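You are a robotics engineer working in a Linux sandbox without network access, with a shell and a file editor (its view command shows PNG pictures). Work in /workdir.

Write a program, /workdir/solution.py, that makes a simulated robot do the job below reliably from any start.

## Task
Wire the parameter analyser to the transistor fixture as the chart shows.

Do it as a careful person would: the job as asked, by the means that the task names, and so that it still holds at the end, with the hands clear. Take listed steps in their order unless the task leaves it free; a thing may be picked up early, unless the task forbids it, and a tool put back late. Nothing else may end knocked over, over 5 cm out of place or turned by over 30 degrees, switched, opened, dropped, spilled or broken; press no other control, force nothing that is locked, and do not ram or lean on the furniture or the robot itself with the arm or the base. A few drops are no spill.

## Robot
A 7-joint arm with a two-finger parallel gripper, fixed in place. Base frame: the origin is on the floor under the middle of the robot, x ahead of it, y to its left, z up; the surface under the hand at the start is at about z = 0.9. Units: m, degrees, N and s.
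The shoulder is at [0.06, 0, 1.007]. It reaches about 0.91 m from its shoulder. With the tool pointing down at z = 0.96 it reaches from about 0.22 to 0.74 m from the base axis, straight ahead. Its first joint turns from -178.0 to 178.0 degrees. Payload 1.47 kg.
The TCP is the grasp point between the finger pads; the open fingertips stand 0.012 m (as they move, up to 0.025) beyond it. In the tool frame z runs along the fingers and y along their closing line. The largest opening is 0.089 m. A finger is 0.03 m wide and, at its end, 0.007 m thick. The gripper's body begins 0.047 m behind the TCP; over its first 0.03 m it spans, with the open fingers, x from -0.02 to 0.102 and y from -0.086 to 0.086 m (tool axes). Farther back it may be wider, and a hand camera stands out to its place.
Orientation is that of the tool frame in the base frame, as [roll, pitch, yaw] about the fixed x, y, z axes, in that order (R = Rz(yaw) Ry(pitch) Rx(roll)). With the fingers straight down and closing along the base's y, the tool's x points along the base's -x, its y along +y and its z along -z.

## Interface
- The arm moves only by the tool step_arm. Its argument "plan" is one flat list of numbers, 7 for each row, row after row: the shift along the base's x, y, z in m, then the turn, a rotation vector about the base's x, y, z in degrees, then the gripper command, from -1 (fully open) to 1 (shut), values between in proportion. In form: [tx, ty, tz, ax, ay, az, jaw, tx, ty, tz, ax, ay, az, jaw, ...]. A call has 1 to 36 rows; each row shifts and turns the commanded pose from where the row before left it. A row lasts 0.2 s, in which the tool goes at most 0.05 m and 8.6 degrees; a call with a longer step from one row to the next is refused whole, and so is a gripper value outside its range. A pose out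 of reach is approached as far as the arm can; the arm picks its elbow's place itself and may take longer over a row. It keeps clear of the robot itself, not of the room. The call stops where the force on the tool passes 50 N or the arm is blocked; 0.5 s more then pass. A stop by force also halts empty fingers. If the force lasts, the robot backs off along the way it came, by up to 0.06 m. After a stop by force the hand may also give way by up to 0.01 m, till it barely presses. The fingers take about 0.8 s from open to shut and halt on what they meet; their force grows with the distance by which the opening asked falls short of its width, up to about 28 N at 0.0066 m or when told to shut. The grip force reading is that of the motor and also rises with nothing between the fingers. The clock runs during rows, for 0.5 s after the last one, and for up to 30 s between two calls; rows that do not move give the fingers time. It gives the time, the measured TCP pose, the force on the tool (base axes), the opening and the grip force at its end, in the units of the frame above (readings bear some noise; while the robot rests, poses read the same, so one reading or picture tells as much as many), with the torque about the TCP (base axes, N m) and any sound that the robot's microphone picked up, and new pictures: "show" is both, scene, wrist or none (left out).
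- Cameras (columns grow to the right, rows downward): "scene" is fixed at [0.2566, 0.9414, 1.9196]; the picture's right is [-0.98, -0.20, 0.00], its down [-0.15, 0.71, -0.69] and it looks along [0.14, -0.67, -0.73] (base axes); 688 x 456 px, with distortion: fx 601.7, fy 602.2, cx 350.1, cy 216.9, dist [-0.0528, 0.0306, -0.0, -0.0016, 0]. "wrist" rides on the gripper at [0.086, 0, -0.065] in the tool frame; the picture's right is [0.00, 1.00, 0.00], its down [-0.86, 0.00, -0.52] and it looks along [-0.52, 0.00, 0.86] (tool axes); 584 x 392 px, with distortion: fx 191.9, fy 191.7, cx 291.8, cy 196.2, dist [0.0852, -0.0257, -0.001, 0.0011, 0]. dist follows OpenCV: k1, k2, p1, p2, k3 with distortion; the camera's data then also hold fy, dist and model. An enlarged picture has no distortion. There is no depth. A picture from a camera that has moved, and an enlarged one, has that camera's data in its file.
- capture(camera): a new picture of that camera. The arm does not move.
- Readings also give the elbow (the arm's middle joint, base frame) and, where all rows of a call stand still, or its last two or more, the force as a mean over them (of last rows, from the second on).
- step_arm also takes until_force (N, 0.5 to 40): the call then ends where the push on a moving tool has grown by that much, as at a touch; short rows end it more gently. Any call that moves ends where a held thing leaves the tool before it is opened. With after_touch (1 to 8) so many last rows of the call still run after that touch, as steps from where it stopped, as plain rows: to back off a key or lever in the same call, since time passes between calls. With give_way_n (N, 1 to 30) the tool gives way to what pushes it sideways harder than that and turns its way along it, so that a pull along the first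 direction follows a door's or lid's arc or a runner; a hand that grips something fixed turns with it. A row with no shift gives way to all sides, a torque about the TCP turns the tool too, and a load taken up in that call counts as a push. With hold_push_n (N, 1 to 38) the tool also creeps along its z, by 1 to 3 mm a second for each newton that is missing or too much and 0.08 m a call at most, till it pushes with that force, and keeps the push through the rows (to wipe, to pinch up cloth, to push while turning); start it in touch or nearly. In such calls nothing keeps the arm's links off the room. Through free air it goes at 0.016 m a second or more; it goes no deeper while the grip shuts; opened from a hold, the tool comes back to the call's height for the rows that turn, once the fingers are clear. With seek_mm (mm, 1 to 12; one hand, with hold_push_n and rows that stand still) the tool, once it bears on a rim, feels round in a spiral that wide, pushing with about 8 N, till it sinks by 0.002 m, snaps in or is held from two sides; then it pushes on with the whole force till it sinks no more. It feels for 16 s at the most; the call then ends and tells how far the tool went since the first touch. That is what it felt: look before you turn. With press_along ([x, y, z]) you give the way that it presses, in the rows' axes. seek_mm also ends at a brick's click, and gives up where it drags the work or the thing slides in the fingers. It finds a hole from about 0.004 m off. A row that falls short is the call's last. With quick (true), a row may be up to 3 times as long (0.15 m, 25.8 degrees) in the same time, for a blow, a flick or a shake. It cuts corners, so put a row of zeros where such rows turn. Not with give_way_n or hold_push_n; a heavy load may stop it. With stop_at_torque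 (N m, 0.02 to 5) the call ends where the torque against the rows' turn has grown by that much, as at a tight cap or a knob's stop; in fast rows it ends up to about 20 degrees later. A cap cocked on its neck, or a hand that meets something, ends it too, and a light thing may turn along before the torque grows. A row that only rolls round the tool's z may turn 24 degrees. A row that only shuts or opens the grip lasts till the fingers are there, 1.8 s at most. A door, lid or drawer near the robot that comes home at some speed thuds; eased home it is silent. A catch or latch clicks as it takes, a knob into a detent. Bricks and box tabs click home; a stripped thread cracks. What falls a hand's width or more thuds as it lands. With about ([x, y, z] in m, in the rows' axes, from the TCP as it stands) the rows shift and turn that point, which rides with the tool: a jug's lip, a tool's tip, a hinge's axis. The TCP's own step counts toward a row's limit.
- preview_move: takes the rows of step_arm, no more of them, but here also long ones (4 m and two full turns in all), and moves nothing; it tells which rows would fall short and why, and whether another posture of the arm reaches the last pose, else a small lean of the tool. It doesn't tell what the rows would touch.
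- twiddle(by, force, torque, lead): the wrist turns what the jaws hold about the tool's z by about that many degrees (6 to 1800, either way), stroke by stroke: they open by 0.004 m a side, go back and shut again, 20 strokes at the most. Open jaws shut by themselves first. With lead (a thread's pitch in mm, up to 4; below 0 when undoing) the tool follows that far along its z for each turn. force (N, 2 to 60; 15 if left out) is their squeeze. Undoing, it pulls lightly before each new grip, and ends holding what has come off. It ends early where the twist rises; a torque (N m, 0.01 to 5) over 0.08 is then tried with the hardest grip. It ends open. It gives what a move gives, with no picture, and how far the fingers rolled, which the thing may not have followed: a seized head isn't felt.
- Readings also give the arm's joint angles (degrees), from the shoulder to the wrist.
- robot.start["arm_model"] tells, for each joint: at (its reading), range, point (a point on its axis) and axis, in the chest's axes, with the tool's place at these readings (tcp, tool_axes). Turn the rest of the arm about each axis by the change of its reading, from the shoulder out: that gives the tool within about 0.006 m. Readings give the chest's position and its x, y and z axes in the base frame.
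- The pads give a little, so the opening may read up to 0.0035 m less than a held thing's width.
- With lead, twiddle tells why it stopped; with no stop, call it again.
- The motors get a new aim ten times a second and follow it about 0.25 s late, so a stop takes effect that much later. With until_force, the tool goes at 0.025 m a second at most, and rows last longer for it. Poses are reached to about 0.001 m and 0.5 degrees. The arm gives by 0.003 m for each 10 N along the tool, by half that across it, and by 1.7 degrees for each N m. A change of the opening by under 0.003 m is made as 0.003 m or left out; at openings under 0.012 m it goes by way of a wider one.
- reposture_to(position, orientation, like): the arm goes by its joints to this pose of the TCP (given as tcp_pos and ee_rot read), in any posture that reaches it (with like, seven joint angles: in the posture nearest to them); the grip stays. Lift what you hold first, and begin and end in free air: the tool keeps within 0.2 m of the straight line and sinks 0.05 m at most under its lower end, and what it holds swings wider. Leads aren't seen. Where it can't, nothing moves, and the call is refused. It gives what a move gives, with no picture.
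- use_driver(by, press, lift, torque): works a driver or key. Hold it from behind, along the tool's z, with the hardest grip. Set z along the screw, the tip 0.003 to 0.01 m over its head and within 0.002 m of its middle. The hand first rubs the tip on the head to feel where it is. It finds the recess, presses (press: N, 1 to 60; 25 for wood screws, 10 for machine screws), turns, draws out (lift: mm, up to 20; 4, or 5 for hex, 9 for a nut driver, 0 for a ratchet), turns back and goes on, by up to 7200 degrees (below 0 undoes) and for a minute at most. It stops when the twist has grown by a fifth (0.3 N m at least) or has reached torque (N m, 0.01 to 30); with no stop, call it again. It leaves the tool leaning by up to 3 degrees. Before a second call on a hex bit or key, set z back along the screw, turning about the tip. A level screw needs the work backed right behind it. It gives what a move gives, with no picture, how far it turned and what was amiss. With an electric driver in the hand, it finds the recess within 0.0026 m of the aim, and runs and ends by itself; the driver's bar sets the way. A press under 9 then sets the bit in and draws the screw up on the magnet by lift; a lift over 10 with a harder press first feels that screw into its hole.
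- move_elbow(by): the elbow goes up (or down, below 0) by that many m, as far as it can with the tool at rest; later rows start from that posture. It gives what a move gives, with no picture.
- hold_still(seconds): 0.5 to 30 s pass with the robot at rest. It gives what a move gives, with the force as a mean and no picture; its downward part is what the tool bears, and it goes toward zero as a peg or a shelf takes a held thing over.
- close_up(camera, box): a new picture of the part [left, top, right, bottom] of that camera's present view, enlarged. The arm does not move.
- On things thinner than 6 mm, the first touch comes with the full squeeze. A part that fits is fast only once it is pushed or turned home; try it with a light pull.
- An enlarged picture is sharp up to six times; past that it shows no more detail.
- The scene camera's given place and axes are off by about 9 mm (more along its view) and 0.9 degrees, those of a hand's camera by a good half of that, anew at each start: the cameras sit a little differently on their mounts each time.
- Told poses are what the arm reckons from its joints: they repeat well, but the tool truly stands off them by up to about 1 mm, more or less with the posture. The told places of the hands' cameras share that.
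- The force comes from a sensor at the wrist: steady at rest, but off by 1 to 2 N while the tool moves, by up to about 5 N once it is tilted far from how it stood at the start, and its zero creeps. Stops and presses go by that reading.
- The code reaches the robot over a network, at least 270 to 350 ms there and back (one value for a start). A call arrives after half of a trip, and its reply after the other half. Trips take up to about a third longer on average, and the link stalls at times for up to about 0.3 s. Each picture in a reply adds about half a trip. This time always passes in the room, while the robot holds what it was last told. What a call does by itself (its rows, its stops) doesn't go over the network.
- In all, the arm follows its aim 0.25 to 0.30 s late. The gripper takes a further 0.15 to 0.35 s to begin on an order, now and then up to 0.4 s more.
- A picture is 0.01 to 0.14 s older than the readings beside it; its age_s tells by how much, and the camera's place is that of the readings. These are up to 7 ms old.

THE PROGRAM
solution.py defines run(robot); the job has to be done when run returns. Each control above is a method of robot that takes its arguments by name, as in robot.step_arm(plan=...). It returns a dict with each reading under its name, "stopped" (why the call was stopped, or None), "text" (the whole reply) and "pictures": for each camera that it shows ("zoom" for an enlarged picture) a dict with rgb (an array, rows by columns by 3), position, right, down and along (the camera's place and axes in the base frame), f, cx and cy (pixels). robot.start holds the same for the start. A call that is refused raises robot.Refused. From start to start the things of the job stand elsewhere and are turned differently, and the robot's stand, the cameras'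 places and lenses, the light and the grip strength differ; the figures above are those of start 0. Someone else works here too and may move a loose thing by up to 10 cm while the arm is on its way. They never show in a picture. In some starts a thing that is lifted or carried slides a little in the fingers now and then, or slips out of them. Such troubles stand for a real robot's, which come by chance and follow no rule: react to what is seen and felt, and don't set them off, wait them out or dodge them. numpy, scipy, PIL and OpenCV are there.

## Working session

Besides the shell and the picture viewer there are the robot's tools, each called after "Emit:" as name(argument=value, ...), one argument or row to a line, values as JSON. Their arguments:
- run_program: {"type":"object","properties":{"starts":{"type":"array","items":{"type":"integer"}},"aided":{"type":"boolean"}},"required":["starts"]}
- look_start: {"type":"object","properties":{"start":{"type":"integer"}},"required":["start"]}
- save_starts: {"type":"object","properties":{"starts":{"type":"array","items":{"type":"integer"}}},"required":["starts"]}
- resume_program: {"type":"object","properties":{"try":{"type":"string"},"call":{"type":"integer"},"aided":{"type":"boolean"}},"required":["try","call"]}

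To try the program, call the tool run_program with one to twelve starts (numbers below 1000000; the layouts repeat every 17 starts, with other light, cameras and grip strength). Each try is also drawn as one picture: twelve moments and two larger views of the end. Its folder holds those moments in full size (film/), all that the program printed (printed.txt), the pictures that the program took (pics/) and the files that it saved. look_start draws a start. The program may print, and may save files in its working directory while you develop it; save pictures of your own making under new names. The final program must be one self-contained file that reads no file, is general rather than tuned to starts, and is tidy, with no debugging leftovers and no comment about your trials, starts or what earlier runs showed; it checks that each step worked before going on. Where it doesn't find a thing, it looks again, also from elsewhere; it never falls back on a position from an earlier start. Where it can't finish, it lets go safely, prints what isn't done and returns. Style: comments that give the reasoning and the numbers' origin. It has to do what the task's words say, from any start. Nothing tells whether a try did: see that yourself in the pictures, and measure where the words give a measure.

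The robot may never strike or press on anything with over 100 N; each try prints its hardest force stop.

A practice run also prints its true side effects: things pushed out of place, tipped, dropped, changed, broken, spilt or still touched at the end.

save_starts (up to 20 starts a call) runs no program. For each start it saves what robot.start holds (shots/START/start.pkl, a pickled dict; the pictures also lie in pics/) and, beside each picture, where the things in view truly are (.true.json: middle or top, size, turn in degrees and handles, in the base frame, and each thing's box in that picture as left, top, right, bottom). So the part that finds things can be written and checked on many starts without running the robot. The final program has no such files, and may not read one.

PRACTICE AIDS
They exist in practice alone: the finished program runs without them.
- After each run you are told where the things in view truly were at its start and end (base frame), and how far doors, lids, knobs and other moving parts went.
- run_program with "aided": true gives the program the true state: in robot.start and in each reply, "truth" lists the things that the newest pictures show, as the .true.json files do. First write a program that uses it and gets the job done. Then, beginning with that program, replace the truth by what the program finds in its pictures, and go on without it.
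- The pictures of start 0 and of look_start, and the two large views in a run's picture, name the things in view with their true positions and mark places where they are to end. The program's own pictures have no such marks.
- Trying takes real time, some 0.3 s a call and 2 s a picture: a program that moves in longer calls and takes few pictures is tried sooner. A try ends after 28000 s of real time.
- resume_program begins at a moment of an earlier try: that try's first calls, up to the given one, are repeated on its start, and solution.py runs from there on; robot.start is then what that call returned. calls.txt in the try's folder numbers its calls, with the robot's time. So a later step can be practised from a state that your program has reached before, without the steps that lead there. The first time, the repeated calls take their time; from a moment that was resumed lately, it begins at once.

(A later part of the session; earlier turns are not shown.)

```bash
cd /workdir && cat src/d_bench.py src/h_free.py src/j_main.py src/dev.py e_main.py e_res.py e_x.py
```

```text
# ---------------------------------------------------------------- the bench

NOMINAL_TABLE = 0.9
# The hand camera sees the whole bench from here: distance from the base axis, height over the table.
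OVERVIEW_REACH, OVERVIEW_HEIGHT = 0.42, 0.46
# The elbow-up posture with a straight wrist, apart from the first joint.
EASY_POSTURE = [-30, 0, 100, 0, 80, 0]
# A plug in its socket, with the first bend of its cord.
STANDING_HEIGHT = 0.05


class Bench:
    """What is known of the work place."""

    def __init__(self, arm):
        self.arm = arm
        self.chain = Chain(arm.robot.start)
        self.table = NOMINAL_TABLE
        self.azimuth = 0.0
        self.boxes = []

    @property
    def ahead(self):
        return heading(self.azimuth)

    @property
    def left(self):
        return heading(self.azimuth + 90)

    def high_pose(self, azimuth, aside=0.0):
        place = self.ahead * OVERVIEW_REACH + self.left * aside + UP * (self.table + OVERVIEW_HEIGHT)
        return camera_pose(place, azimuth, 0)

    def go_over(self):
        """Take the hand to where it overlooks the bench."""
        pose = self.high_pose(self.azimuth)
        if not self.arm.reposture(*pose, [self.azimuth, *EASY_POSTURE]):
            self.arm.move(pose)

    def face(self, point, azimuth, tilt, distance):
        """Aim the hand camera at a point."""
        self.arm.move(camera_pose(point - distance * lean(azimuth, tilt)[:, 2], azimuth, tilt))

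    def hidden(self, view, points):
        """Which of these points the view can't see for the fingers or the boxes."""
        solids = [view.tcp + block_points(block, 1.0) @ view.tool_axes.T
                  for block in hand_blocks(self.arm.width)[:11]]
        if points[0, 0, 2] < self.table + 0.03:
            solids += [np.vstack([box.corners(), box.corners() - UP * box.height]) for box in self.boxes]
            solids += [box.socket(index) + block_points((-0.009, 0.009, -0.009, 0.009, 0, STANDING_HEIGHT), 1.0)
                       for box in self.boxes for index in box.plugged]
        # Outlines are drawn in an ideal camera, where edges stay straight.
        size, focal = 1400, 350.0

        def ideal(places):
            local = (places - view.place) @ view.axes
            return local[..., :2] / np.maximum(local[..., 2:], 0.005) * focal + size / 2

        cover = np.zeros((size, size), np.uint8)
        for solid in solids:
            cv2.fillConvexPoly(cover, cv2.convexHull(np.int32(np.rint(ideal(solid)))), 1)
        pixels = np.float32(ideal(points))
        return cv2.remap(cv2.dilate(cover, np.ones((3, 3))), pixels[..., 0], pixels[..., 1], cv2.INTER_NEAREST) > 0

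    def survey(self):
        """Find the boxes, then fit them and the camera's mount to views from several sides."""
        arm = self.arm
        # Shut fingers hide the least.
        arm.grip(0.012)
        for self.azimuth in (0, 45, -45, 90, -90, 20, -20):
            self.go_over()
            view = arm.look()
            self.boxes = boxes_in(view, self.table)
            if self.boxes:
                break
        else:
            raise Trouble("the analyser and the fixture were not found")
        self.azimuth = azimuth_of(sum(heading(box.azimuth) for box in self.boxes))
        sightings = sightings_in(view, self.boxes, 0.005)
        analyser, fixture = self.boxes
        portraits = []
        # Turning the hand about two different axes tells the camera's offset from the boxes' places.
        for box, swing, tilt in ((analyser, 0, 0), (analyser, 70, 20), (analyser, 150, -55),
                                 (fixture, 0, 0), (fixture, -70, 20), (fixture, -150, -55)):
            self.face(box.point(-0.02 if tilt else -0.04, 0.0), self.azimuth + swing, tilt, 0.26)
            view = arm.look_at(box.corners() if tilt == 0 else box.socket([-0.7, SOCKETS - 0.3]))
            sightings += sightings_in(view, self.boxes, 0.010)
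            arm.mount = adjust(sightings, self.boxes, arm.mount, True)
            if tilt == 0:
                portraits.append(view.picture)
            elif tilt < 0:
                self.go_over()
        for box, picture in zip(self.boxes, portraits):
            box.portrait = View(picture, arm.mount).sample(box.top_grid(box.pose, 0.0, PORTRAIT_CELL))[0]
        # The sockets' discs stand half a millimetre proud of the tops.
        self.table = min(box.centre[2] - box.height for box in self.boxes) - 0.0005
        log('mount', arm.mount.tolist()); log('boxes', [x.pose.tolist() for x in self.boxes], 'table', self.table, 'az', self.azimuth)

    def follow_boxes(self, view):
        """Boxes are loose. Measure anew any that this view shows out of place; True if there was one."""
        moved = False
        for box in self.boxes:
            pose, score = box.match(view, 0.002, 0.006, [-1, 0, 1])
            if score > 0.4 and np.linalg.norm(pose[:2] - box.pose[:2]) < 0.0015 and abs(pose[3] - box.pose[3]) < 0.7:
                continue
            far_pose, far_score = box.match(view, 0.003, 0.12, np.arange(-36, 37, 3))
            self.measure(box, far_pose if far_score > score + 0.05 else pose)
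            moved = True
        return moved

    def measure(self, box, guess):
        """Measure a box from close above, where it stands within 1 cm and 3 degrees of the guess."""
        known, box.pose = box.pose, guess
        self.face(box.point(-0.04, 0.0), self.azimuth, 0, 0.28)
        view = self.arm.look_at(box.corners())
        box.pose, score = box.match(view, 0.001, 0.01, np.arange(-3, 3.1, 0.5))
        if score < 0.45:
            box.pose = known
            raise Trouble(f"the {box.name} was not found again")
        adjust(sightings_in(view, self.boxes, 0.005), self.boxes, self.arm.mount, False)
        log('measured', box.name, box.pose, score)


# ---------------------------------------------------------------- a cord that is caught under a box

# The boxes stand on four low feet, this far in from the corners. A cord that runs behind a front
# foot can't be drawn out, since its plug is thicker than the gap under the box. So the box is
# tipped on its rear feet and slid back until its front feet have stepped over the cord.
FOOT_INSET = 0.02
FOOT_ASIDE = BOX_HALF_WIDTH - FOOT_INSET
WHEELBASE = BOX_BACK - FOOT_INSET
# Tipped by this many degrees, a box rests on its rear edge too. Then it slides without jerks.
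STEP_TILT = 15
# The handle is a plug in the middle socket, held high on its body at this place between the pads.
HANDLE_HEIGHT, HANDLE_PAD = 0.023, np.array([0.0, 0.0, 0.012])
# Lift alone would take about what a seated plug holds, 14 N. So the pads face nearly fore and aft,
# and add a tipping moment by turning ahead of the box by the plug's play in its socket (degrees).
HANDLE_SWING, HANDLE_LEAN, HANDLE_PLAY = 60, 30, 6
# A box of 34 N slides under 20 N; much more means that it has met something.
MOST_DRAG = 30


class Freer(Wirer):
    """Frees a lead that is caught under a box."""

    def plugs_beside(self, box, side):
        """The plugs on the table at this side of a box, best first."""
        self.go_over()
        patch = self.look_down(box.point(-0.03, side * (BOX_HALF_WIDTH + 0.05)), self.azimuth, 0.11)
        plugs = [plug for colour in COLOURS for plug in find_plugs(patch, colour, 0.001, 0.55)] if patch else []
        log('beside', [(p.colour, box.local(p.centre)[:2], round(p.azimuth, 1), round(p.score, 2)) for p in plugs])
        return sorted(plugs, key=lambda plug: -plug.score)

    def caught_plug(self, box, side):
        """A plug at this side of a box whose cord runs under the box, or None."""
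        for plug in self.plugs_beside(box, side):
            if (box.local(plug.centre)[0] > -BOX_FRONT and box.outside(plug.centre) > 0.012
                    and min(box.outside(plug.point(along)) for along in (-0.06, -0.1, -0.14)) < -0.005):
                return plug
        return None

    def track(self, box, shift):
        """Measure a box from the hand that holds it, after that has moved by this much."""
        view = self.arm.look()
        box.pose[:3] += shift
        guess = box.pose.copy()
        # The plug swivels in its socket, so the hand doesn't know how the box has turned.
        for swing in (0, 6, -6, 12, -12):
            box.pose = guess + [0, 0, 0, swing, 0]
            sightings = [seen for seen in sightings_in(view, self.boxes, 0.008) if self.boxes[seen[1]] is box]
            if len(sightings) > 1:
                adjust(sightings, self.boxes, self.arm.mount, False)
                return
        box.pose = guess
        log('unseen')

    def slide(self, box, side, goal, tilt):
        """Slide a box to a goal pose by the plug in its middle socket, tipped by this much."""
        arm, level = self.arm, box.centre[2]
        back, left = heading(box.azimuth), heading(box.azimuth + 90)
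        square = lean(box.azimuth + side * HANDLE_SWING, HANDLE_LEAN)
        across_pads = side * heading(box.azimuth + side * HANDLE_SWING)
        handle = box.centre + UP * HANDLE_HEIGHT

        def arc(angle, height):
            """How tipping moves a point at this height over the sockets."""
            lever = UP * (box.height + height) - back * WHEELBASE
            return turn(left, angle) @ lever - lever

        def hand(point, angle=0.0, lead=0.0):
            """The tool's pose on a handle that would be at this point if the box stood flat."""
            axes = turn(left, angle) @ turn(across_pads, lead) @ square
            return point + arc(angle, HANDLE_HEIGHT) - axes @ HANDLE_PAD, axes

        def held():
            return arm.tcp + arm.tool_axes @ HANDLE_PAD

        def tipped():
            return np.degrees(max(box.centre[2] - level, 0.0) / WHEELBASE) * (tilt > 0)

        approach = [hand(handle - square[:, 2] * 0.06 + UP * 0.07), hand(handle - square[:, 2] * 0.06)]
        if not self.stage(*approach, hand(handle), hand(goal[:3] + UP * HANDLE_HEIGHT, tilt)):
            raise Trouble(f"the {box.name} is out of reach")
        arm.opening = 0.032
        if not (arm.move(*approach) and arm.move(hand(handle), step=0.005, until_force=6)):
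            raise Trouble(f"the way to the {box.name} is blocked")
        zero, arm.heard = arm.force, ""
        arm.grip(0.0)
        last, aim = held(), handle.copy()
        log('handle', arm.width, (arm.force - zero).round(1))
        try:
            if not ANY_HOLD[0] < arm.width < ANY_HOLD[1]:
                raise Trouble(f"the plug in the {box.name} was not gripped")
            if tilt:
                # The arm gives a few millimetres under the load.
                aim += back * 0.003 + UP * 0.002
                arm.move(hand(aim, 0, HANDLE_PLAY), hand(aim, tilt / 2, HANDLE_PLAY), hand(aim, tilt, HANDLE_PLAY / 2), step=0.0015)
            for _ in range(30):
                self.track(box, held() - last)
                last, load = held(), zero - arm.force
                missing = (goal[:3] - box.centre + arc(tipped(), 0.0)) * [1, 1, 0]
                log('go', 'miss', (missing[:2] * 1000).round(1), 'tipped', round(tipped(), 1), 'hand', round((last - handle)[2] * 1000, 1), 'yaw', round(box.azimuth - goal[3], 1),
                    'load', load.round(1), 'w', arm.width, arm.heard)
                if "pop" in arm.heard or np.linalg.norm(load) > MOST_DRAG:
                    raise Trouble("the plug came out" if "pop" in arm.heard else f"the {box.name} is stuck")
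                if tipped() < 0.35 * tilt:
                    raise Trouble(f"the {box.name} did not tip")
                if missing @ back * np.sign((goal[:3] - handle) @ back) < 0.003:
                    return
                if tilt:
                    # On its rear feet the box steers like a trailer that is pushed by its drawbar.
                    steer = -1.5 * WHEELBASE * np.radians(goal[3] - box.azimuth) / max(missing @ back, 0.015)
                    aim += min(missing @ back, 0.006) * (heading(box.azimuth) + heading(box.azimuth + 90) * np.clip(steer, -0.6, 0.6))
                else:
                    aim += missing * min(0.012 / np.linalg.norm(missing), 1)
                arm.move(hand(aim, tilt, HANDLE_PLAY / 2 * (tilt > 0)), step=0.003)
            raise Trouble(f"the {box.name} did not get there")
        finally:
            # However far the box has come, set it down there and take the strain out of the arm.
            angle = tipped()
            box.pose[:3] -= arc(angle, 0.0)
            aim = held() - arc(angle, HANDLE_HEIGHT)
            arm.move(hand(aim, angle / 2), hand(aim), step=0.002)
            for _ in range(3):
                log('ease', (arm.force - zero).round(1), arm.heard)
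                if np.linalg.norm(arm.force - zero) > 4:
                    arm.shift((arm.force - zero) * YIELD)
            arm.grip(0.032)
            arm.move((arm.place - square[:, 2] * 0.06, square), (arm.place - square[:, 2] * 0.06 + UP * 0.08, square))
            self.overlook()
            self.measure(box, box.pose)

    def lies_in_front(self, box, colour):
        """Whether this cord is seen to pass in front of a box's left and of its right front foot."""
        self.go_over()
        self.face(self.on_table(box.point(-BOX_FRONT, 0.0)), self.azimuth, 25, 0.3)
        grid = level_grid(self.on_table(box.point(-BOX_FRONT - 0.05, 0.0)) + UP * 0.002, box.azimuth, 0.05, BOX_HALF_WIDTH + 0.02, 0.0008)
        patch = Patch([self.arm.look_at(grid[::len(grid) - 1, ::grid.shape[1] - 1])], grid, lambda view, points: box.outside(points) < 0.001)
        found = (patch.paint(colour) > 0.4).any(axis=0)
        across = box.local(grid[0])[:, 1]
        shares = np.array([found[np.abs(across - side * FOOT_ASIDE) < 0.02].mean() for side in (1, -1)])
        log('in front', shares)
        return shares > 0.7

    def step_over(self, box, side, plug, handle):
        """Step a box back over the cord of this plug and slide it home again; True if the cord is free."""
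        home = box.pose.copy()
        # A lead lies nearly straight. Each foot goes so far that its line shows in front of the box.
        near, far = box.local(np.array([plug.centre, plug.point(-0.3)]))
        line = near[0] + (np.array([FOOT_ASIDE, -FOOT_ASIDE]) - near[1]) * (far[0] - near[0]) / (far[1] - near[1])
        steps = np.clip(line + BOX_FRONT + 0.008, 0.02, 0.09)

        def move_box(steps, tilt):
            goal = home + np.r_[heading(home[3]) * steps.mean(), np.degrees((steps[1] - steps[0]) / (2 * FOOT_ASIDE)), 0]
            log('===== slide', steps, tilt)
            self.wire([handle])
            if handle[2] in box.plugged:
                self.slide(box, side, goal, tilt)

        feet = np.array([FOOT_ASIDE, -FOOT_ASIDE])
        for _ in range(4):
            # A box that stops short may have gone far enough, so the cord decides.
            self.persist(lambda: move_box(steps, STEP_TILT), 1)
            clear = self.lies_in_front(box, plug.colour)
            if clear.all():
                break
            steps = (box.point(0.0, feet) - box.point(0.0, feet, home)) @ heading(home[3]) + np.where(clear, 0.006, 0.018)
        # On the way home the feet push the cord ahead of them; going a little too far leaves it in the open.
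        for back in (-0.015, 0.015):
            self.persist(lambda: move_box(np.full(2, back), 0), 3)
        return clear.all()

    def free_leads(self, ends):
        """Free any lead that runs under a box from its outer side; gives the colours that stay caught."""
        caught = []
        for box, side in zip(self.boxes, (1, -1)):
            plug = self.caught_plug(box, side)
            if plug and not self.step_over(box, side, plug, next(end for end in ends if end[1:] == (box, SOCKETS // 2))):
                caught.append(plug.colour)
        return caught


# ---------------------------------------------------------------- the job

def wire_as_charted(worker):
    """Do the job; gives the connections (colour, box, socket) that are still open."""
    worker.survey()
    chart = read_chart(worker)
    log('CHART', chart)
    ends = [(colour, box, index) for colour, *sockets in chart for box, index in zip(worker.boxes, sockets)]
    on_top = worker.layering()
    caught = worker.free_leads(ends)
    for _ in range(3):
        worker.wire(worker.in_order([end for end in ends if end[0] not in caught], on_top))
        worker.overlook()
        for box in worker.boxes:
            for index in worker.inspect(box):
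                del box.plugged[index]
        still_open = [(colour, box, index) for colour, box, index in ends if index not in box.plugged]
        if all(colour in caught for colour, _, _ in still_open):
            break
    return still_open


def run(robot):
    worker = Freer(Arm(robot))
    try:
        missing = [f"the {colour} lead is not in the {box.name}'s socket {index + 1} from the left"
                   for colour, box, index in wire_as_charted(worker)]
    except (Trouble, robot.Refused) as trouble:
        missing = [f"the wiring is unfinished, because {trouble}"]
    worker.withdraw()
    worker.go_over()
    print("Not done: " + "; ".join(missing) if missing else "All seven leads are wired as the chart shows.")


# ---- dev only
_LOG = open('log.txt', 'w')
def log(*a):
    print(*a, file=_LOG, flush=True)
_CALLS = [0]
class _Proxy:
    def __init__(s, robot): s.r = robot; s.start = robot.start; s.Refused = robot.Refused
    def __getattr__(s, name):
        f = getattr(s.r, name)
        def call(**kw):
            _CALLS[0] += 1
            try: r = f(**kw)
            except s.r.Refused as e:
                log('   .', _CALLS[0], name, 'REFUSED', e); raise
            if 'tcp_pos' in r and name not in ('capture', 'close_up'):
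                extra=[l for l in r['text'].split('\n') if l.split(':')[0] not in ('t','tcp_pos','ee_rot','wrist_force','moment','gripper_width','grip_force','joint angles','elbow','chest position','chest axes','mean force') and 'joints allow' not in l and not l.startswith('stopped') and 'picture' not in l]
                log('   .', _CALLS[0], name[:4], r['t'], r['tcp_pos'], 'F', r['wrist_force'], 'w', r['gripper_width'], 'q', [int(v) for v in r['joint angles']], (r['stopped'] or '')[:60], *extra, '[pic]' if r.get('pictures') else '')
            else: log('   .', _CALLS[0], name, kw.get('camera'))
            return r
        return call
np.set_printoptions(precision=4, suppress=True, linewidth=200)
def scene_zoom(w, point, half=150):
    v = View(w.arm.robot.start['pictures']['scene']); u = v.project(point); H, W = v.rgb.shape[:2]; hv = half * H / W
    x = np.clip(u[0], half, W - half); y = np.clip(u[1], hv, H - hv)
    w.arm.robot.close_up(camera='scene', box=[int(x - half), int(y - hv), int(x + half), int(y + hv)])
import traceback
_run=run
_CAP=2000
class _Stop(BaseException): pass
_send=Arm.send
def _capped(self,rows,**o):
    if self.reply['t']>_CAP: raise _Stop()
    return _send(self,rows,**o)
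Arm.send=_capped
def run(robot):
    try: _run(_Proxy(robot))
    except _Stop: print('CAP')
    except Exception: log(traceback.format_exc()); print('EXC')
import re,ast,glob,json,pickle,traceback,os
from PIL import Image
def restore(robot):
    "rebuild the worker at the resumed moment, from the log of the try whose call matches"
    key=None
    for d in sorted(glob.glob('/workdir/runs/03[4-9]_start*')+glob.glob('/workdir/runs/0[4-9]?_start*')):
        t=open(d+'/log.txt').read() if os.path.exists(d+'/log.txt') else 'RESUMED'
        if 'RESUMED' in t: continue
        for m in re.finditer(r'\w{4} ([\d.]+) (\[[^\]]*\]) F',t):
            if abs(float(m.group(1))-robot.start['t'])<0.25 and np.linalg.norm(np.array(ast.literal_eval(m.group(2)))-robot.start['tcp_pos'])<0.003: key=m.group(0)
        if key: break
    else: raise Exception('no match')
    t=open(d+'/log.txt').read(); t=t[:t.index(key)]
    log('RESUMED',d,key)
    st=pickle.load(open('/workdir/shots/0/start.pkl','rb'))
    p=_Proxy(robot); p.start=dict(robot.start); p.start.setdefault('arm_model',st['arm_model'])
    p.start['pictures']=dict(wrist=robot.capture(camera='wrist')['pictures']['wrist'])
    w=Freer(Arm(p)); w.arm.mount=np.array(ast.literal_eval(re.search(r'mount (\[.*\])',t).group(1)))
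    m=re.search(r'boxes (\[\[.*\]\]) table (\S+) az (\S+)',t); b=ast.literal_eval(m.group(1)); w.table=float(m.group(2)); w.azimuth=float(m.group(3))
    w.boxes=[Box('analyser',.07,b[0]),Box('fixture',.055,b[1])]
    fs=sorted(glob.glob(d+'/pics/*zoom.png'),key=lambda f:int(os.path.basename(f).split('_')[0]))
    for box,f in zip(w.boxes,(fs[0],fs[3])):
        pic={k:(np.array(v) if isinstance(v,list) else v) for k,v in json.load(open(f[:-4]+'.json')).items()}; pic['rgb']=np.array(Image.open(f).convert('RGB'))
        box.portrait=View(pic,w.arm.mount).sample(box.top_grid(box.pose,0.0,PORTRAIT_CELL))[0]
    by={x.name:x for x in w.boxes}; cur=None
    for l in t.split('\n'):
        s=l.split()
        if l.startswith('measured'): by[s[1]].pose=np.array([float(v) for v in re.search(r'\[(.*)\]',l).group(1).split()])
        if l.startswith('=====') and s[1]!='slide': cur=s[1:]
        if l.startswith('push seated'): by[cur[1]].plugged[int(cur[2])]=cur[0]
    log('mount',w.arm.mount.tolist()); log('boxes',[x.pose.tolist() for x in w.boxes],'table',w.table,'az',w.azimuth); log([x.plugged for x in w.boxes])
    a,f=w.boxes
    ends=[e for c,i,j in (('red',0,2),('orange',1,0),('blue',2,3),('green',3,1),('yellow',4,5),('black',5,6),('white',6,4)) for e in ((c,a,i),(c,f,j))]
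    return w,ends
class _Stop(BaseException): pass
_send=Arm.send; _CAP=[1e9]
def _capped(self,rows,**o):
    if self.reply['t']>_CAP[0]: raise _Stop()
    return _send(self,rows,**o)
Arm.send=_capped
def run(robot):
    try:
        w,ends=restore(robot); _CAP[0]=robot.start['t']+_SPAN; experiment(w,ends)
    except _Stop: print('CAP')
    except Exception: log(traceback.format_exc()); print('EXC')
import re,ast,glob,json,pickle,traceback,os
from PIL import Image
def restore(robot):
    "rebuild the worker at the resumed moment, from the log of the try whose call matches"
    key=None
    for d in sorted(glob.glob('/workdir/runs/03[4-9]_start*')+glob.glob('/workdir/runs/0[4-9]?_start*')):
        t=open(d+'/log.txt').read() if os.path.exists(d+'/log.txt') else 'RESUMED'
        if 'RESUMED' in t: continue
        for m in re.finditer(r'\w{4} ([\d.]+) (\[[^\]]*\]) F',t):
            if abs(float(m.group(1))-robot.start['t'])<0.25 and np.linalg.norm(np.array(ast.literal_eval(m.group(2)))-robot.start['tcp_pos'])<0.003: key=m.group(0)
        if key: break
    else: raise Exception('no match')
    t=open(d+'/log.txt').read(); t=t[:t.index(key)]
    log('RESUMED',d,key)
    st=pickle.load(open('/workdir/shots/0/start.pkl','rb'))
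    p=_Proxy(robot); p.start=dict(robot.start); p.start.setdefault('arm_model',st['arm_model'])
    p.start['pictures']=dict(wrist=robot.capture(camera='wrist')['pictures']['wrist'])
    w=Freer(Arm(p)); w.arm.mount=np.array(ast.literal_eval(re.search(r'mount (\[.*\])',t).group(1)))
    m=re.search(r'boxes (\[\[.*\]\]) table (\S+) az (\S+)',t); b=ast.literal_eval(m.group(1)); w.table=float(m.group(2)); w.azimuth=float(m.group(3))
    w.boxes=[Box('analyser',.07,b[0]),Box('fixture',.055,b[1])]
    fs=sorted(glob.glob(d+'/pics/*zoom.png'),key=lambda f:int(os.path.basename(f).split('_')[0]))
    for box,f in zip(w.boxes,(fs[0],fs[3])):
        pic={k:(np.array(v) if isinstance(v,list) else v) for k,v in json.load(open(f[:-4]+'.json')).items()}; pic['rgb']=np.array(Image.open(f).convert('RGB'))
        box.portrait=View(pic,w.arm.mount).sample(box.top_grid(box.pose,0.0,PORTRAIT_CELL))[0]
    by={x.name:x for x in w.boxes}; cur=None
    for l in t.split('\n'):
        s=l.split()
        if l.startswith('measured'): by[s[1]].pose=np.array([float(v) for v in re.search(r'\[(.*)\]',l).group(1).split()])
        if l.startswith('=====') and s[1]!='slide': cur=s[1:]
        if l.startswith('push seated'): by[cur[1]].plugged[int(cur[2])]=cur[0]
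    log('mount',w.arm.mount.tolist()); log('boxes',[x.pose.tolist() for x in w.boxes],'table',w.table,'az',w.azimuth); log([x.plugged for x in w.boxes])
    a,f=w.boxes
    ends=[e for c,i,j in (('red',0,2),('orange',1,0),('blue',2,3),('green',3,1),('yellow',4,5),('black',5,6),('white',6,4)) for e in ((c,a,i),(c,f,j))]
    return w,ends
class _Stop(BaseException): pass
_send=Arm.send; _CAP=[1e9]
def _capped(self,rows,**o):
    if self.reply['t']>_CAP[0]: raise _Stop()
    return _send(self,rows,**o)
Arm.send=_capped
def run(robot):
    try:
        w,ends=restore(robot); _CAP[0]=robot.start['t']+_SPAN; experiment(w,ends)
    except _Stop: print('CAP')
    except Exception: log(traceback.format_exc()); print('EXC')
_SPAN=330
def experiment(w,ends):
    w.wire([e for e in ends if e[0]=='yellow']); w.overlook(); log('rough')
```

```bash
cd /workdir; cat sm.py lg.py; ls runs | tail -30; grep -v '^   \.' runs/037_start61/log.txt | head -80
```

```text
import sys,re,glob
run=int(sys.argv[1]); starts=sys.argv[2:] or sorted([d.split('start')[1] for d in glob.glob(f'/workdir/runs/{run:03d}_start*')],key=int)
SH={'the fingers did not get hold of the lead':'nohold','the lead slipped out':'SLIP','the arm was stopped':'STOPPED'}
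for s in starts:
    n=0; out=[]; cur=None
    for l in open(f'/workdir/runs/{run:03d}_start{s}/log.txt'):
        w=l.split()
        if not w: continue
        if w[0]=='.': 
            n=int(w[1])
            if 'pop' in l: out.append(f'POP@{n}')
            if 'thud' in l: out.append(f'THUD@{n}')
            continue
        if w[0]=='=====':
            key=(w[1][:3]+w[2][0].upper()+w[3]) if w[1]!='slide' else 'slide'
            out.append(f'| {key}@{n}' if key!=cur else f',{n}'); cur=key
        elif w[0]=='TROUBLE':
            t=' '.join(w[1:]); out.append(SH.get(t,t.replace('the plug did not go into the ','').replace('analyser: ','').replace('fixture: ','')[:30]))
        elif w[0]=='relocate': out.append('reloc')
        elif w[0]=='swept': out.append('W')
        elif w[0]=='caught': out.append('CAUGHT')
        elif w[0]=='cord': out.append('cord')
        elif w[0]=='push' and w[1]!='seated': out.append(w[1][0])
        elif w[0]=='measured': 
            v=re.findall(r'-?\d+\.\d*',l); out.append(f'M{w[1][0]}({float(v[0]):.3f},{float(v[1]):.3f},{float(v[3]):.0f})')
        elif w[0]=='stands' and out and out[-1]!='INSPECT': out.append('INSPECT'); cur=None
    t=' '.join(out).replace(' ,',',')
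    t=re.sub(r'(\| \w+@\d+ )+(?=\||INSPECT)',lambda m:'|'+'.'*m.group(0).count('|')+' ',t)
    print(s,':',t[:int(1500)],'\n')
import sys,re
run,s=int(sys.argv[1]),sys.argv[2]
a=int(sys.argv[3]) if len(sys.argv)>3 else 0; b=int(sys.argv[4]) if len(sys.argv)>4 else 10**9
skip=sys.argv[5].split(',') if len(sys.argv)>5 else []
n=0; last=None; rep=[]
for l in open(f'/workdir/runs/{run:03d}_start{s}/log.txt'):
    l=l.rstrip().replace('np.float64','').replace('array','')
    if l.startswith('   .'):
        n=int(l.split()[1])
        if 'calls' in skip and a<=n<=b: print(l[:170])
        continue
    if a<=n<=b and l.split()[0] not in skip and l.split()[0] not in ('strain','mount'):
        print(n,re.sub(r'(\d\.\d{3})\d+',r'\1',re.sub(r' +',' ',l))[:260])
032_start30
032_start31
032_start32
033_start34
033_start35
033_start36
033_start37
033_start38
033_start39
033_start40
033_start41
033_start42
033_start44
033_start47
033_start48
034_start51
034_start52
034_start53
034_start54
034_start55
034_start56
034_start57
034_start58
034_start59
034_start61
034_start62
034_start65
035_start61
036_start62
037_start61
RESUMED /workdir/runs/034_start61 step 391.6 [0.5342, 0.2002, 1.1706] F
mount [-0.0007094003170576, 0.0028643832997294694, -0.00614683175016515, -0.006358061750539165, -0.004133245119469362, -0.0008601414217923101]
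boxes [[0.6266918310865752, 0.13064860067834735, 0.9713152011101447, 0.002455898587162054, -0.001138406247553203], [0.6313, -0.1963, 0.9562, 7.8031, -0.0021]] table 0.9006833383342739 az 0.6159887013198532
[{2: 'blue'}, {3: 'blue'}]
===== yellow analyser 4
rough [(array([0.5425, 0.2409, 0.9072]), np.float64(99.1), 0.9), (array([ 0.5806, -0.3797,  0.9072]), np.float64(-72.4), 0.86), (array([ 0.5722, -0.0326,  0.9072]), np.float64(39.1), 0.57), (array([0.5599, 0.15  , 0.9072]), np.float64(-75.4), 0.56)]
strain 0.0
close [(array([0.5419, 0.2456, 0.9087]), np.float64(99.1), 0.77)]
others []
relocate to [0.4442 0.3123 0.9007] swing 0.0 failures 0
take [0.5419 0.2456 0.9007] az 279 tilt 50 roll 0 open 0.022 crowding 23.3
landed 3.5
width 0.0128
caught [ 0.8 -3.  -0.4] [0.5244 0.2611 0.9425]
peel pull [ 0.2 -2.5  0.1] pinch [0.5261 0.459  0.9007] room 0.188 length 0.216 heaved 0.0
peel pull [ 0.6 -3.1  0.4] pinch [0.4965 0.4892 0.9007] room 0.226 length 0.257 heaved 0.0
peel pull [-0.2 -4.   0.3] pinch [0.5619 0.5315 0.9007] room 0.253 length 0.299 heaved 0.0
peel pull [ 0.5 -3.5  0.4] pinch [0.5024 0.5503 0.9007] room 0.282 length 0.326 heaved 0.0
peel pull [ 0.5 -4.2  0.6] pinch [0.508  0.5744 0.9007] room 0.304 length 0.354 heaved 0.0
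peel pull [ 0.5 -4.4  0. ] pinch [0.5086 0.5963 0.9007] room 0.325 length 0.375 heaved 0.0
peel pull [ 0.4 -3.4  0.7] pinch [0.506  0.6097 0.9007] room 0.339 length 0.4 heaved 0.0
peel pull [ 0.4 -2.3  0.8] pinch [0.4886 0.584  0.9007] room 0.318 length 0.395 heaved 0.0
peel pull [ 0.2 -2.5  2.1] pinch [0.5407 0.3722 0.9007] room 0.101 length 0.209 heaved 0.0
peel pull [ 0.5 -2.5  1.8] pinch [0.5155 0.402  0.9007] room 0.138 length 0.242 heaved 0.0
peel pull [ 0.5 -2.9  2.1] pinch [0.5205 0.405  0.9007] room 0.139 length 0.251 heaved 0.0
peel pull [ 0.3 -2.8  2.1] pinch [0.5347 0.4003 0.9007] room 0.129 length 0.25 heaved 0.0
peel pull [ 0.1 -3.   2.6] pinch [0.5515 0.3747 0.9007] room 0.1 length 0.234 heaved 0.0
peel pull [-0.1 -2.5  2.3] pinch [0.5649 0.3659 0.9007] room 0.088 length 0.232 heaved 0.0
peel pull [ 0.3 -2.2  3.5] pinch [0.5448 0.2944 0.9007] room 0.036 length 0.19 heaved 0.0
peel pull [ 0.6 -1.7  3.8] pinch [0.5335 0.2638 0.9007] room 0.044 length 0.181 heaved 0.0
peel pull [ 0.6 -2.1  3.6] pinch [0.5296 0.2874 0.9007] room 0.049 length 0.192 heaved 0.0
peel pull [ 0.3 -2.5  3.2] pinch [0.5422 0.32   0.9007] room 0.054 length 0.211 heaved 0.0
peel pull [ 0.  -3.1  3.2] pinch [0.5573 0.3519 0.9007] room 0.076 length 0.233 heaved 0.0
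peel pull [ 0.3 -3.4  2.6] pinch [0.5376 0.4129 0.9007] room 0.14 length 0.284 heaved 0.0
peel pull [ 0.2 -1.6  4.2] pinch [0.5498 0.2538 0.9007] room 0.028 length 0.186 heaved 0.0
peel pull [-0.1  2.8  9.1] pinch [0.5592 0.1428 0.9007] room 0.019 length 0.2 heaved 0.0
peel pull [-0.7  1.   9.4] pinch [0.5548 0.1498 0.9007] room 0.023 length 0.215 heaved 0.0
peel pull [-1.2  1.9  9. ] pinch [0.5634 0.1328 0.9007] room 0.014 length 0.236 heaved 0.0
peel pull [ 0.1 -4.2  2.6] pinch [0.5313 0.5458 0.9007] room 0.271 length 0.453 heaved 0.0
peel pull [ 0.4 -3.3  3.6] pinch [0.5139 0.3783 0.9007] room 0.118 length 0.328 heaved 0.0
peel pull [ 0.7 -4.6  2.1] pinch [0.4602 0.6898 0.9007] room 0.428 length 0.593 heaved 0.0
peel pull [ 0.9 -3.6  3.9] pinch [0.4852 0.3812 0.9007] room 0.138 length 0.34 heaved 0.0
peel pull [ 0.7 -4.   2.1] pinch [0.4597 0.626  0.9007] room 0.367 length 0.542 heaved 0.0
peeled [0.5411 0.1641 1.1639] [ 0.2 -3.5  3. ]
caught [ 0.7 -2.2 -1.5] [0.49   0.2476 1.0601]
===== yellow analyser 4
measured analyser [ 0.6246  0.1321  0.9712 -0.8624  0.0001] 0.936415433883667
rough [(array([ 0.5806, -0.3805,  0.9072]), np.float64(-70.9), 0.9), (array([0.482 , 0.251 , 0.9072]), np.float64(97.6), 0.89), (array([0.5611, 0.0207, 0.9072]), np.float64(-53.9), 0.59), (array([ 0.568 , -0.0304,  0.9072]), np.float64(67.6), 0.58)]
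strain 0.6520033987128773
close [(array([ 0.5798, -0.3775,  0.9087]), np.float64(-70.9), 0.97)]
others []
relocate to [ 0.5178 -0.395   0.9007] swing -3.5000000000027853 failures 0
take [ 0.5798 -0.3775  0.9007] az -71 tilt 0 roll 0 open 0.022 crowding 1.1
landed 2.0
width 0.0131
caught [-0.3  3.5 -0.7] [ 0.5366 -0.3879  0.9481]
peel pull [ 0.4 -2.8  0.8] pinch [ 0.545  -0.1116  0.9007] room 0.025 length 0.28 heaved 0.0
peeled [ 0.5167 -0.0839  1.2407] [0.2 0.4 0.5]
caught [-0.3  3.2 -0.5] [ 0.5216 -0.3842  0.9638]
===== yellow analyser 4
rough [(array([ 0.5217, -0.3752,  0.9072]), np.float64(-76.4), 0.92), (array([0.4819, 0.2509, 0.9072]), np.float64(97.6), 0.9), (array([ 0.5664, -0.0308,  0.9072]), np.float64(66.6), 0.62), (array([0.5611, 0.021 , 0.9072]), np.float64(-52.4), 0.59)]
strain 0.1797694533248564
close []
strain 0.022231780068366014
close [(array([0.4818, 0.2513, 0.9087]), np.float64(99.1), 0.93)]
others [('red', array([0.4049, 0.2649, 0.9087]), np.float64(-155.4), 0.87), ('orange', array([0.4432, 0.2348, 0.9087]), np.float64(87.6), 0.92)]
take [0.4818 0.2513 0.9007] az 99 tilt 50 roll 0 open 0.022 crowding 11.1
landed 4.1
width 0.0131
tip [10.5403  0.     52.2017] way 0
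touch -0.4
push seated 4.3:2(1) 7.2:3(1) 7.8:4(1) 8.6:7(2) 9.2:9(1) 9.9:10(1) 13.9:9(1)
===== yellow fixture 5
rough [(array([ 0.522 , -0.3752,  0.9072]), np.float64(-76.4), 0.91), (array([ 0.5676, -0.0308,  0.9072]), np.float64(65.1), 0.6), (array([ 0.5358, -0.1191,  0.9072]), np.float64(-109.4), 0.57), (array([ 0.5528, -0.0601,  0.9072]), np.float64(-120.9), 0.53)]
strain 0.05
close [(array([ 0.5212, -0.3719,  0.9087]), np.float64(-76.4), 0.97)]
others []
take [ 0.5212 -0.3719  0.9007] az -76 tilt 50 roll 0 open 0.022 crowding 0.0
landed 0.9
width 0.0131
```

```bash
cd /workdir && python3 lg.py 37 61 8 85 calls,peel,rough | cut -c1-140 | sed 's/ q \[.*\] */ /' 
```

```text
   . 8 close_up wrist
8 close [(([0.541, 0.245, 0.908]), (99.1), 0.77)]
8 others []
8 relocate to [0.444 0.312 0.900] swing 0.0 failures 0
8 take [0.541 0.245 0.900] az 279 tilt 50 roll 0 open 0.022 crowding 23.3
   . 9 step 414.5 [0.5388, 0.2622, 0.9489] F [-0.1, 0.5, 0.2] w 0.022 
   . 10 step 417.1 [0.539, 0.2627, 0.9311] F [-0.2, 0.7, 1.4] w 0.022 stopped in row 9: the force on the t
10 landed 3.5
   . 11 step 418.1 [0.539, 0.2627, 0.9312] F [-0.1, 0.5, 1.2] w 0.022 
   . 12 step 419.6 [0.539, 0.263, 0.9319] F [0.4, 0.9, 1.5] w 0.0128 
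12 width 0.012
   . 13 step 422.0 [0.5244, 0.2611, 0.9425] F [0.8, -3.0, -0.4] w 0.0128 stopped in row 3: the force on th
13 caught [ 0.8 -3. -0.4] [0.524 0.261 0.942]
   . 14 step 423.1 [0.5333, 0.2634, 0.9418] F [0.5, -2.7, -0.5] w 0.0128 
   . 15 step 424.6 [0.5384, 0.2633, 0.9563] F [1.0, -5.9, -1.4] w 0.0128 
   . 16 step 426.7 [0.5412, 0.257, 0.9772] F [0.8, -3.4, -1.5] w 0.0128 stopped in row 4: the force on the
   . 17 step 428.6 [0.5429, 0.252, 0.9895] F [0.4, -2.8, -1.8] w 0.0128 stopped in row 3: the force on the
   . 18 step 430.5 [0.5448, 0.2475, 1.0019] F [1.2, -1.9, -1.7] w 0.0128 stopped in row 3: the force on th
   . 19 step 432.1 [0.546, 0.2434, 1.01] F [0.5, -2.4, -1.8] w 0.0128 stopped in row 3: the force on the t
   . 20 step 433.9 [0.5472, 0.2402, 1.0184] F [0.5, -1.7, -2.0] w 0.0128 stopped in row 3: the force on th
   . 21 step 435.5 [0.5488, 0.2372, 1.0248] F [0.5, -1.5, -1.4] w 0.0128 stopped in row 3: the force on th
   . 22 step 437.2 [0.5497, 0.2336, 1.0324] F [0.6, -2.5, -2.1] w 0.0128 stopped in row 3: the force on th
   . 23 step 438.9 [0.5504, 0.2298, 1.0402] F [0.6, -3.6, -2.2] w 0.0128 stopped in row 3: the force on th
   . 24 step 440.5 [0.5513, 0.2258, 1.0467] F [0.8, -3.4, -3.5] w 0.0128 stopped in row 3: the force on th
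   . 25 step 442.1 [0.552, 0.2221, 1.0516] F [0.5, -3.4, -3.2] w 0.0128 stopped in row 3: the force on the
   . 26 step 443.6 [0.553, 0.2176, 1.0578] F [0.5, -3.0, -3.5] w 0.0128 stopped in row 3: the force on the
   . 27 step 445.3 [0.5539, 0.2144, 1.0619] F [0.7, -3.1, -3.5] w 0.0128 stopped in row 3: the force on th
   . 28 step 446.8 [0.5552, 0.2113, 1.0657] F [0.9, -2.9, -4.0] w 0.0128 stopped in row 2: the force on th
   . 29 step 448.4 [0.5559, 0.2091, 1.069] F [1.1, -3.4, -3.7] w 0.0128 stopped in row 2: the force on the
   . 30 step 450.0 [0.5564, 0.2073, 1.0725] F [0.7, -3.7, -4.9] w 0.0128 stopped in row 2: the force on th
   . 31 step 451.5 [0.5571, 0.2043, 1.0756] F [0.4, -4.2, -5.2] w 0.0128 stopped in row 2: the force on th
   . 32 step 453.1 [0.5543, 0.2096, 1.0714] F [0.7, -3.0, -4.5] w 0.0131 stopped in row 2: the force on th
   . 33 step 454.7 [0.5547, 0.2054, 1.0761] F [0.4, -3.8, -5.0] w 0.0131 stopped in row 2: the force on th
   . 34 step 456.1 [0.5556, 0.2038, 1.0784] F [0.7, -3.4, -4.6] w 0.0131 stopped in row 2: the force on th
   . 35 step 457.6 [0.5551, 0.2032, 1.0798] F [1.0, -2.8, -4.6] w 0.0131 stopped in row 2: the force on th
   . 36 step 459.2 [0.5553, 0.2017, 1.0842] F [0.7, -2.5, -4.0] w 0.0131 stopped in row 2: the force on th
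   . 37 step 460.6 [0.5559, 0.2011, 1.0863] F [0.8, -4.3, -5.6] w 0.0128 stopped in row 2: the force on th
   . 38 step 462.1 [0.555, 0.2051, 1.083] F [0.8, -3.4, -4.4] w 0.0128 stopped in row 2: the force on the 
   . 39 step 464.2 [0.5551, 0.2117, 1.0998] F [1.1, -8.7, -10.5] w 0.0128 
   . 40 step 466.8 [0.5358, 0.1779, 1.1079] F [0.3, 0.7, 0.0] w 0.0128 
   . 41 step 468.8 [0.5381, 0.1829, 1.1213] F [1.7, -6.9, -10.8] w 0.0128 
   . 42 step 470.0 [0.5317, 0.1824, 1.1186] F [1.5, -4.9, -7.3] w 0.0128 
   . 43 step 472.0 [0.5317, 0.1914, 1.1368] F [2.2, -7.8, -10.4] w 0.0131 
   . 44 step 473.9 [0.537, 0.1722, 1.1425] F [0.0, 0.4, -1.3] w 0.0131 
   . 45 step 476.1 [0.5383, 0.1746, 1.1505] F [0.9, -1.7, -4.0] w 0.0131 stopped in row 6: the force on th
   . 46 step 477.6 [0.5385, 0.171, 1.1532] F [0.6, -2.6, -5.0] w 0.0131 stopped in row 2: the force on the
   . 47 step 479.1 [0.5394, 0.1688, 1.1563] F [0.3, -1.3, -3.5] w 0.0131 stopped in row 2: the force on th
   . 48 step 480.6 [0.5398, 0.1676, 1.1584] F [0.1, -2.3, -5.3] w 0.0131 stopped in row 2: the force on th
   . 49 step 482.1 [0.5405, 0.1656, 1.1611] F [0.3, -1.9, -3.5] w 0.0131 stopped in row 2: the force on th
   . 50 step 483.6 [0.5411, 0.1641, 1.1639] F [0.8, -2.4, -4.4] w 0.0131 stopped in row 2: the force on th
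50 peeled [0.541 0.164 1.163] [ 0.2 -3.5 3. ]
   . 51 step 490.5 [0.49, 0.2476, 1.0601] F [0.7, -2.2, -1.5] w 0.0131 stopped in row 8: the force on the 
51 caught [ 0.7 -2.2 -1.5] [0.49 0.247 1.060]
   . 52 step 491.6 [0.4946, 0.2415, 1.0624] F [0.0, 0.6, -0.1] w 0.0131 
   . 53 step 497.9 [0.4948, 0.2421, 0.9599] F [-0.2, 0.9, 1.3] w 0.0131 stopped in row 28: the force on th
   . 54 step 499.4 [0.4951, 0.2412, 0.9599] F [0.0, 0.8, 0.3] w 0.0239 
   . 55 step 501.3 [0.4946, 0.2405, 1.1408] F [0.0, 0.5, -0.3] w 0.0239 
55 ===== yellow analyser 4
   . 56 repo 504.7 [0.3801, 0.0046, 1.2604] F [-0.4, 0.3, -0.2] w 0.0239 
   . 57 step 506.3 [0.3806, 0.0037, 1.2592] F [-0.8, 0.3, -0.3] w 0.0121 
   . 58 capture wrist
   . 59 step 509.1 [0.5446, 0.1312, 1.1506] F [-1.2, 0.0, -0.5] w 0.0121 
   . 60 close_up wrist
60 measured analyser [ 0.624 0.132 0.971 -0.862 0.000] 0.936
   . 61 step 511.9 [0.38, 0.0031, 1.2594] F [-0.6, -0.1, -0.6] w 0.0121 
   . 62 capture wrist
   . 63 close_up wrist
   . 64 close_up wrist
   . 65 repo 517.4 [0.4069, 0.0422, 1.2597] F [-0.3, 0.5, -0.2] w 0.0121 
   . 66 step 520.6 [0.5641, -0.3319, 1.0192] F [-0.2, 0.9, 0.2] w 0.0121 
   . 67 close_up wrist
67 close [(([ 0.579, -0.377, 0.908]), (-70.9), 0.97)]
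67 others []
67 relocate to [ 0.517 -0.395 0.900] swing -3.500 failures 0
67 take [ 0.579 -0.377 0.900] az -71 tilt 0 roll 0 open 0.022 crowding 1.1
   . 68 step 525.5 [0.5809, -0.3811, 0.9463] F [-0.2, -0.2, -0.5] w 0.022 
   . 69 step 528.0 [0.5814, -0.3816, 0.9267] F [-0.3, 0.1, 0.2] w 0.022 stopped in row 9: the force on the to
69 landed 2.0
   . 70 step 529.1 [0.5813, -0.3818, 0.9275] F [-0.8, 0.3, 0.0] w 0.022 
   . 71 step 530.7 [0.5813, -0.3818, 0.9275] F [-0.7, 0.2, 0.0] w 0.0131 
71 width 0.013
   . 72 step 534.4 [0.5366, -0.3879, 0.9481] F [-0.3, 3.5, -0.7] w 0.0131 stopped in row 5: the force on the 
72 caught [-0.3 3.5 -0.7] [ 0.536 -0.387 0.948]
   . 73 step 535.4 [0.5467, -0.3875, 0.9487] F [-0.3, 2.1, -0.3] w 0.0131 
   . 74 step 537.7 [0.5818, -0.3835, 0.9548] F [-0.2, 0.8, -0.1] w 0.0128 
   . 75 step 540.9 [0.5832, -0.3787, 1.0028] F [-0.6, 3.6, -0.9] w 0.0128 stopped in row 5: the force on the 
   . 76 step 556.2 [0.5181, -0.0852, 1.1898] F [-0.5, 0.1, -0.5] w 0.0128 
   . 77 step 559.0 [0.5176, -0.0853, 1.2392] F [-0.4, 0.4, -0.6] w 0.0128 
77 peeled [ 0.516 -0.083 1.240] [0.2 0.4 0.5]
   . 78 step 576.7 [0.5216, -0.3842, 0.9638] F [-0.3, 3.2, -0.5] w 0.0128 stopped in row 22: the force on th
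78 caught [-0.3 3.2 -0.5] [ 0.521 -0.384 0.963]
   . 79 step 577.8 [0.5201, -0.3759, 0.9646] F [-0.2, 0.2, 0.0] w 0.0128 
   . 80 step 581.0 [0.521, -0.3754, 0.9274] F [-0.6, 0.4, 0.6] w 0.0128 stopped in row 11: the force on the 
   . 81 step 582.7 [0.521, -0.3754, 0.9274] F [-0.4, 0.2, 0.2] w 0.0239 
   . 82 step 584.8 [0.5208, -0.3751, 1.1402] F [-0.4, 0.4, 0.3] w 0.0239 
82 ===== yellow analyser 4
   . 83 repo 587.4 [0.3804, 0.0043, 1.2597] F [-0.4, 0.2, 0.2] w 0.0239 
   . 84 step 589.0 [0.3803, 0.0041, 1.2597] F [-0.4, -0.1, -0.6] w 0.0121 
   . 85 capture wrist
```

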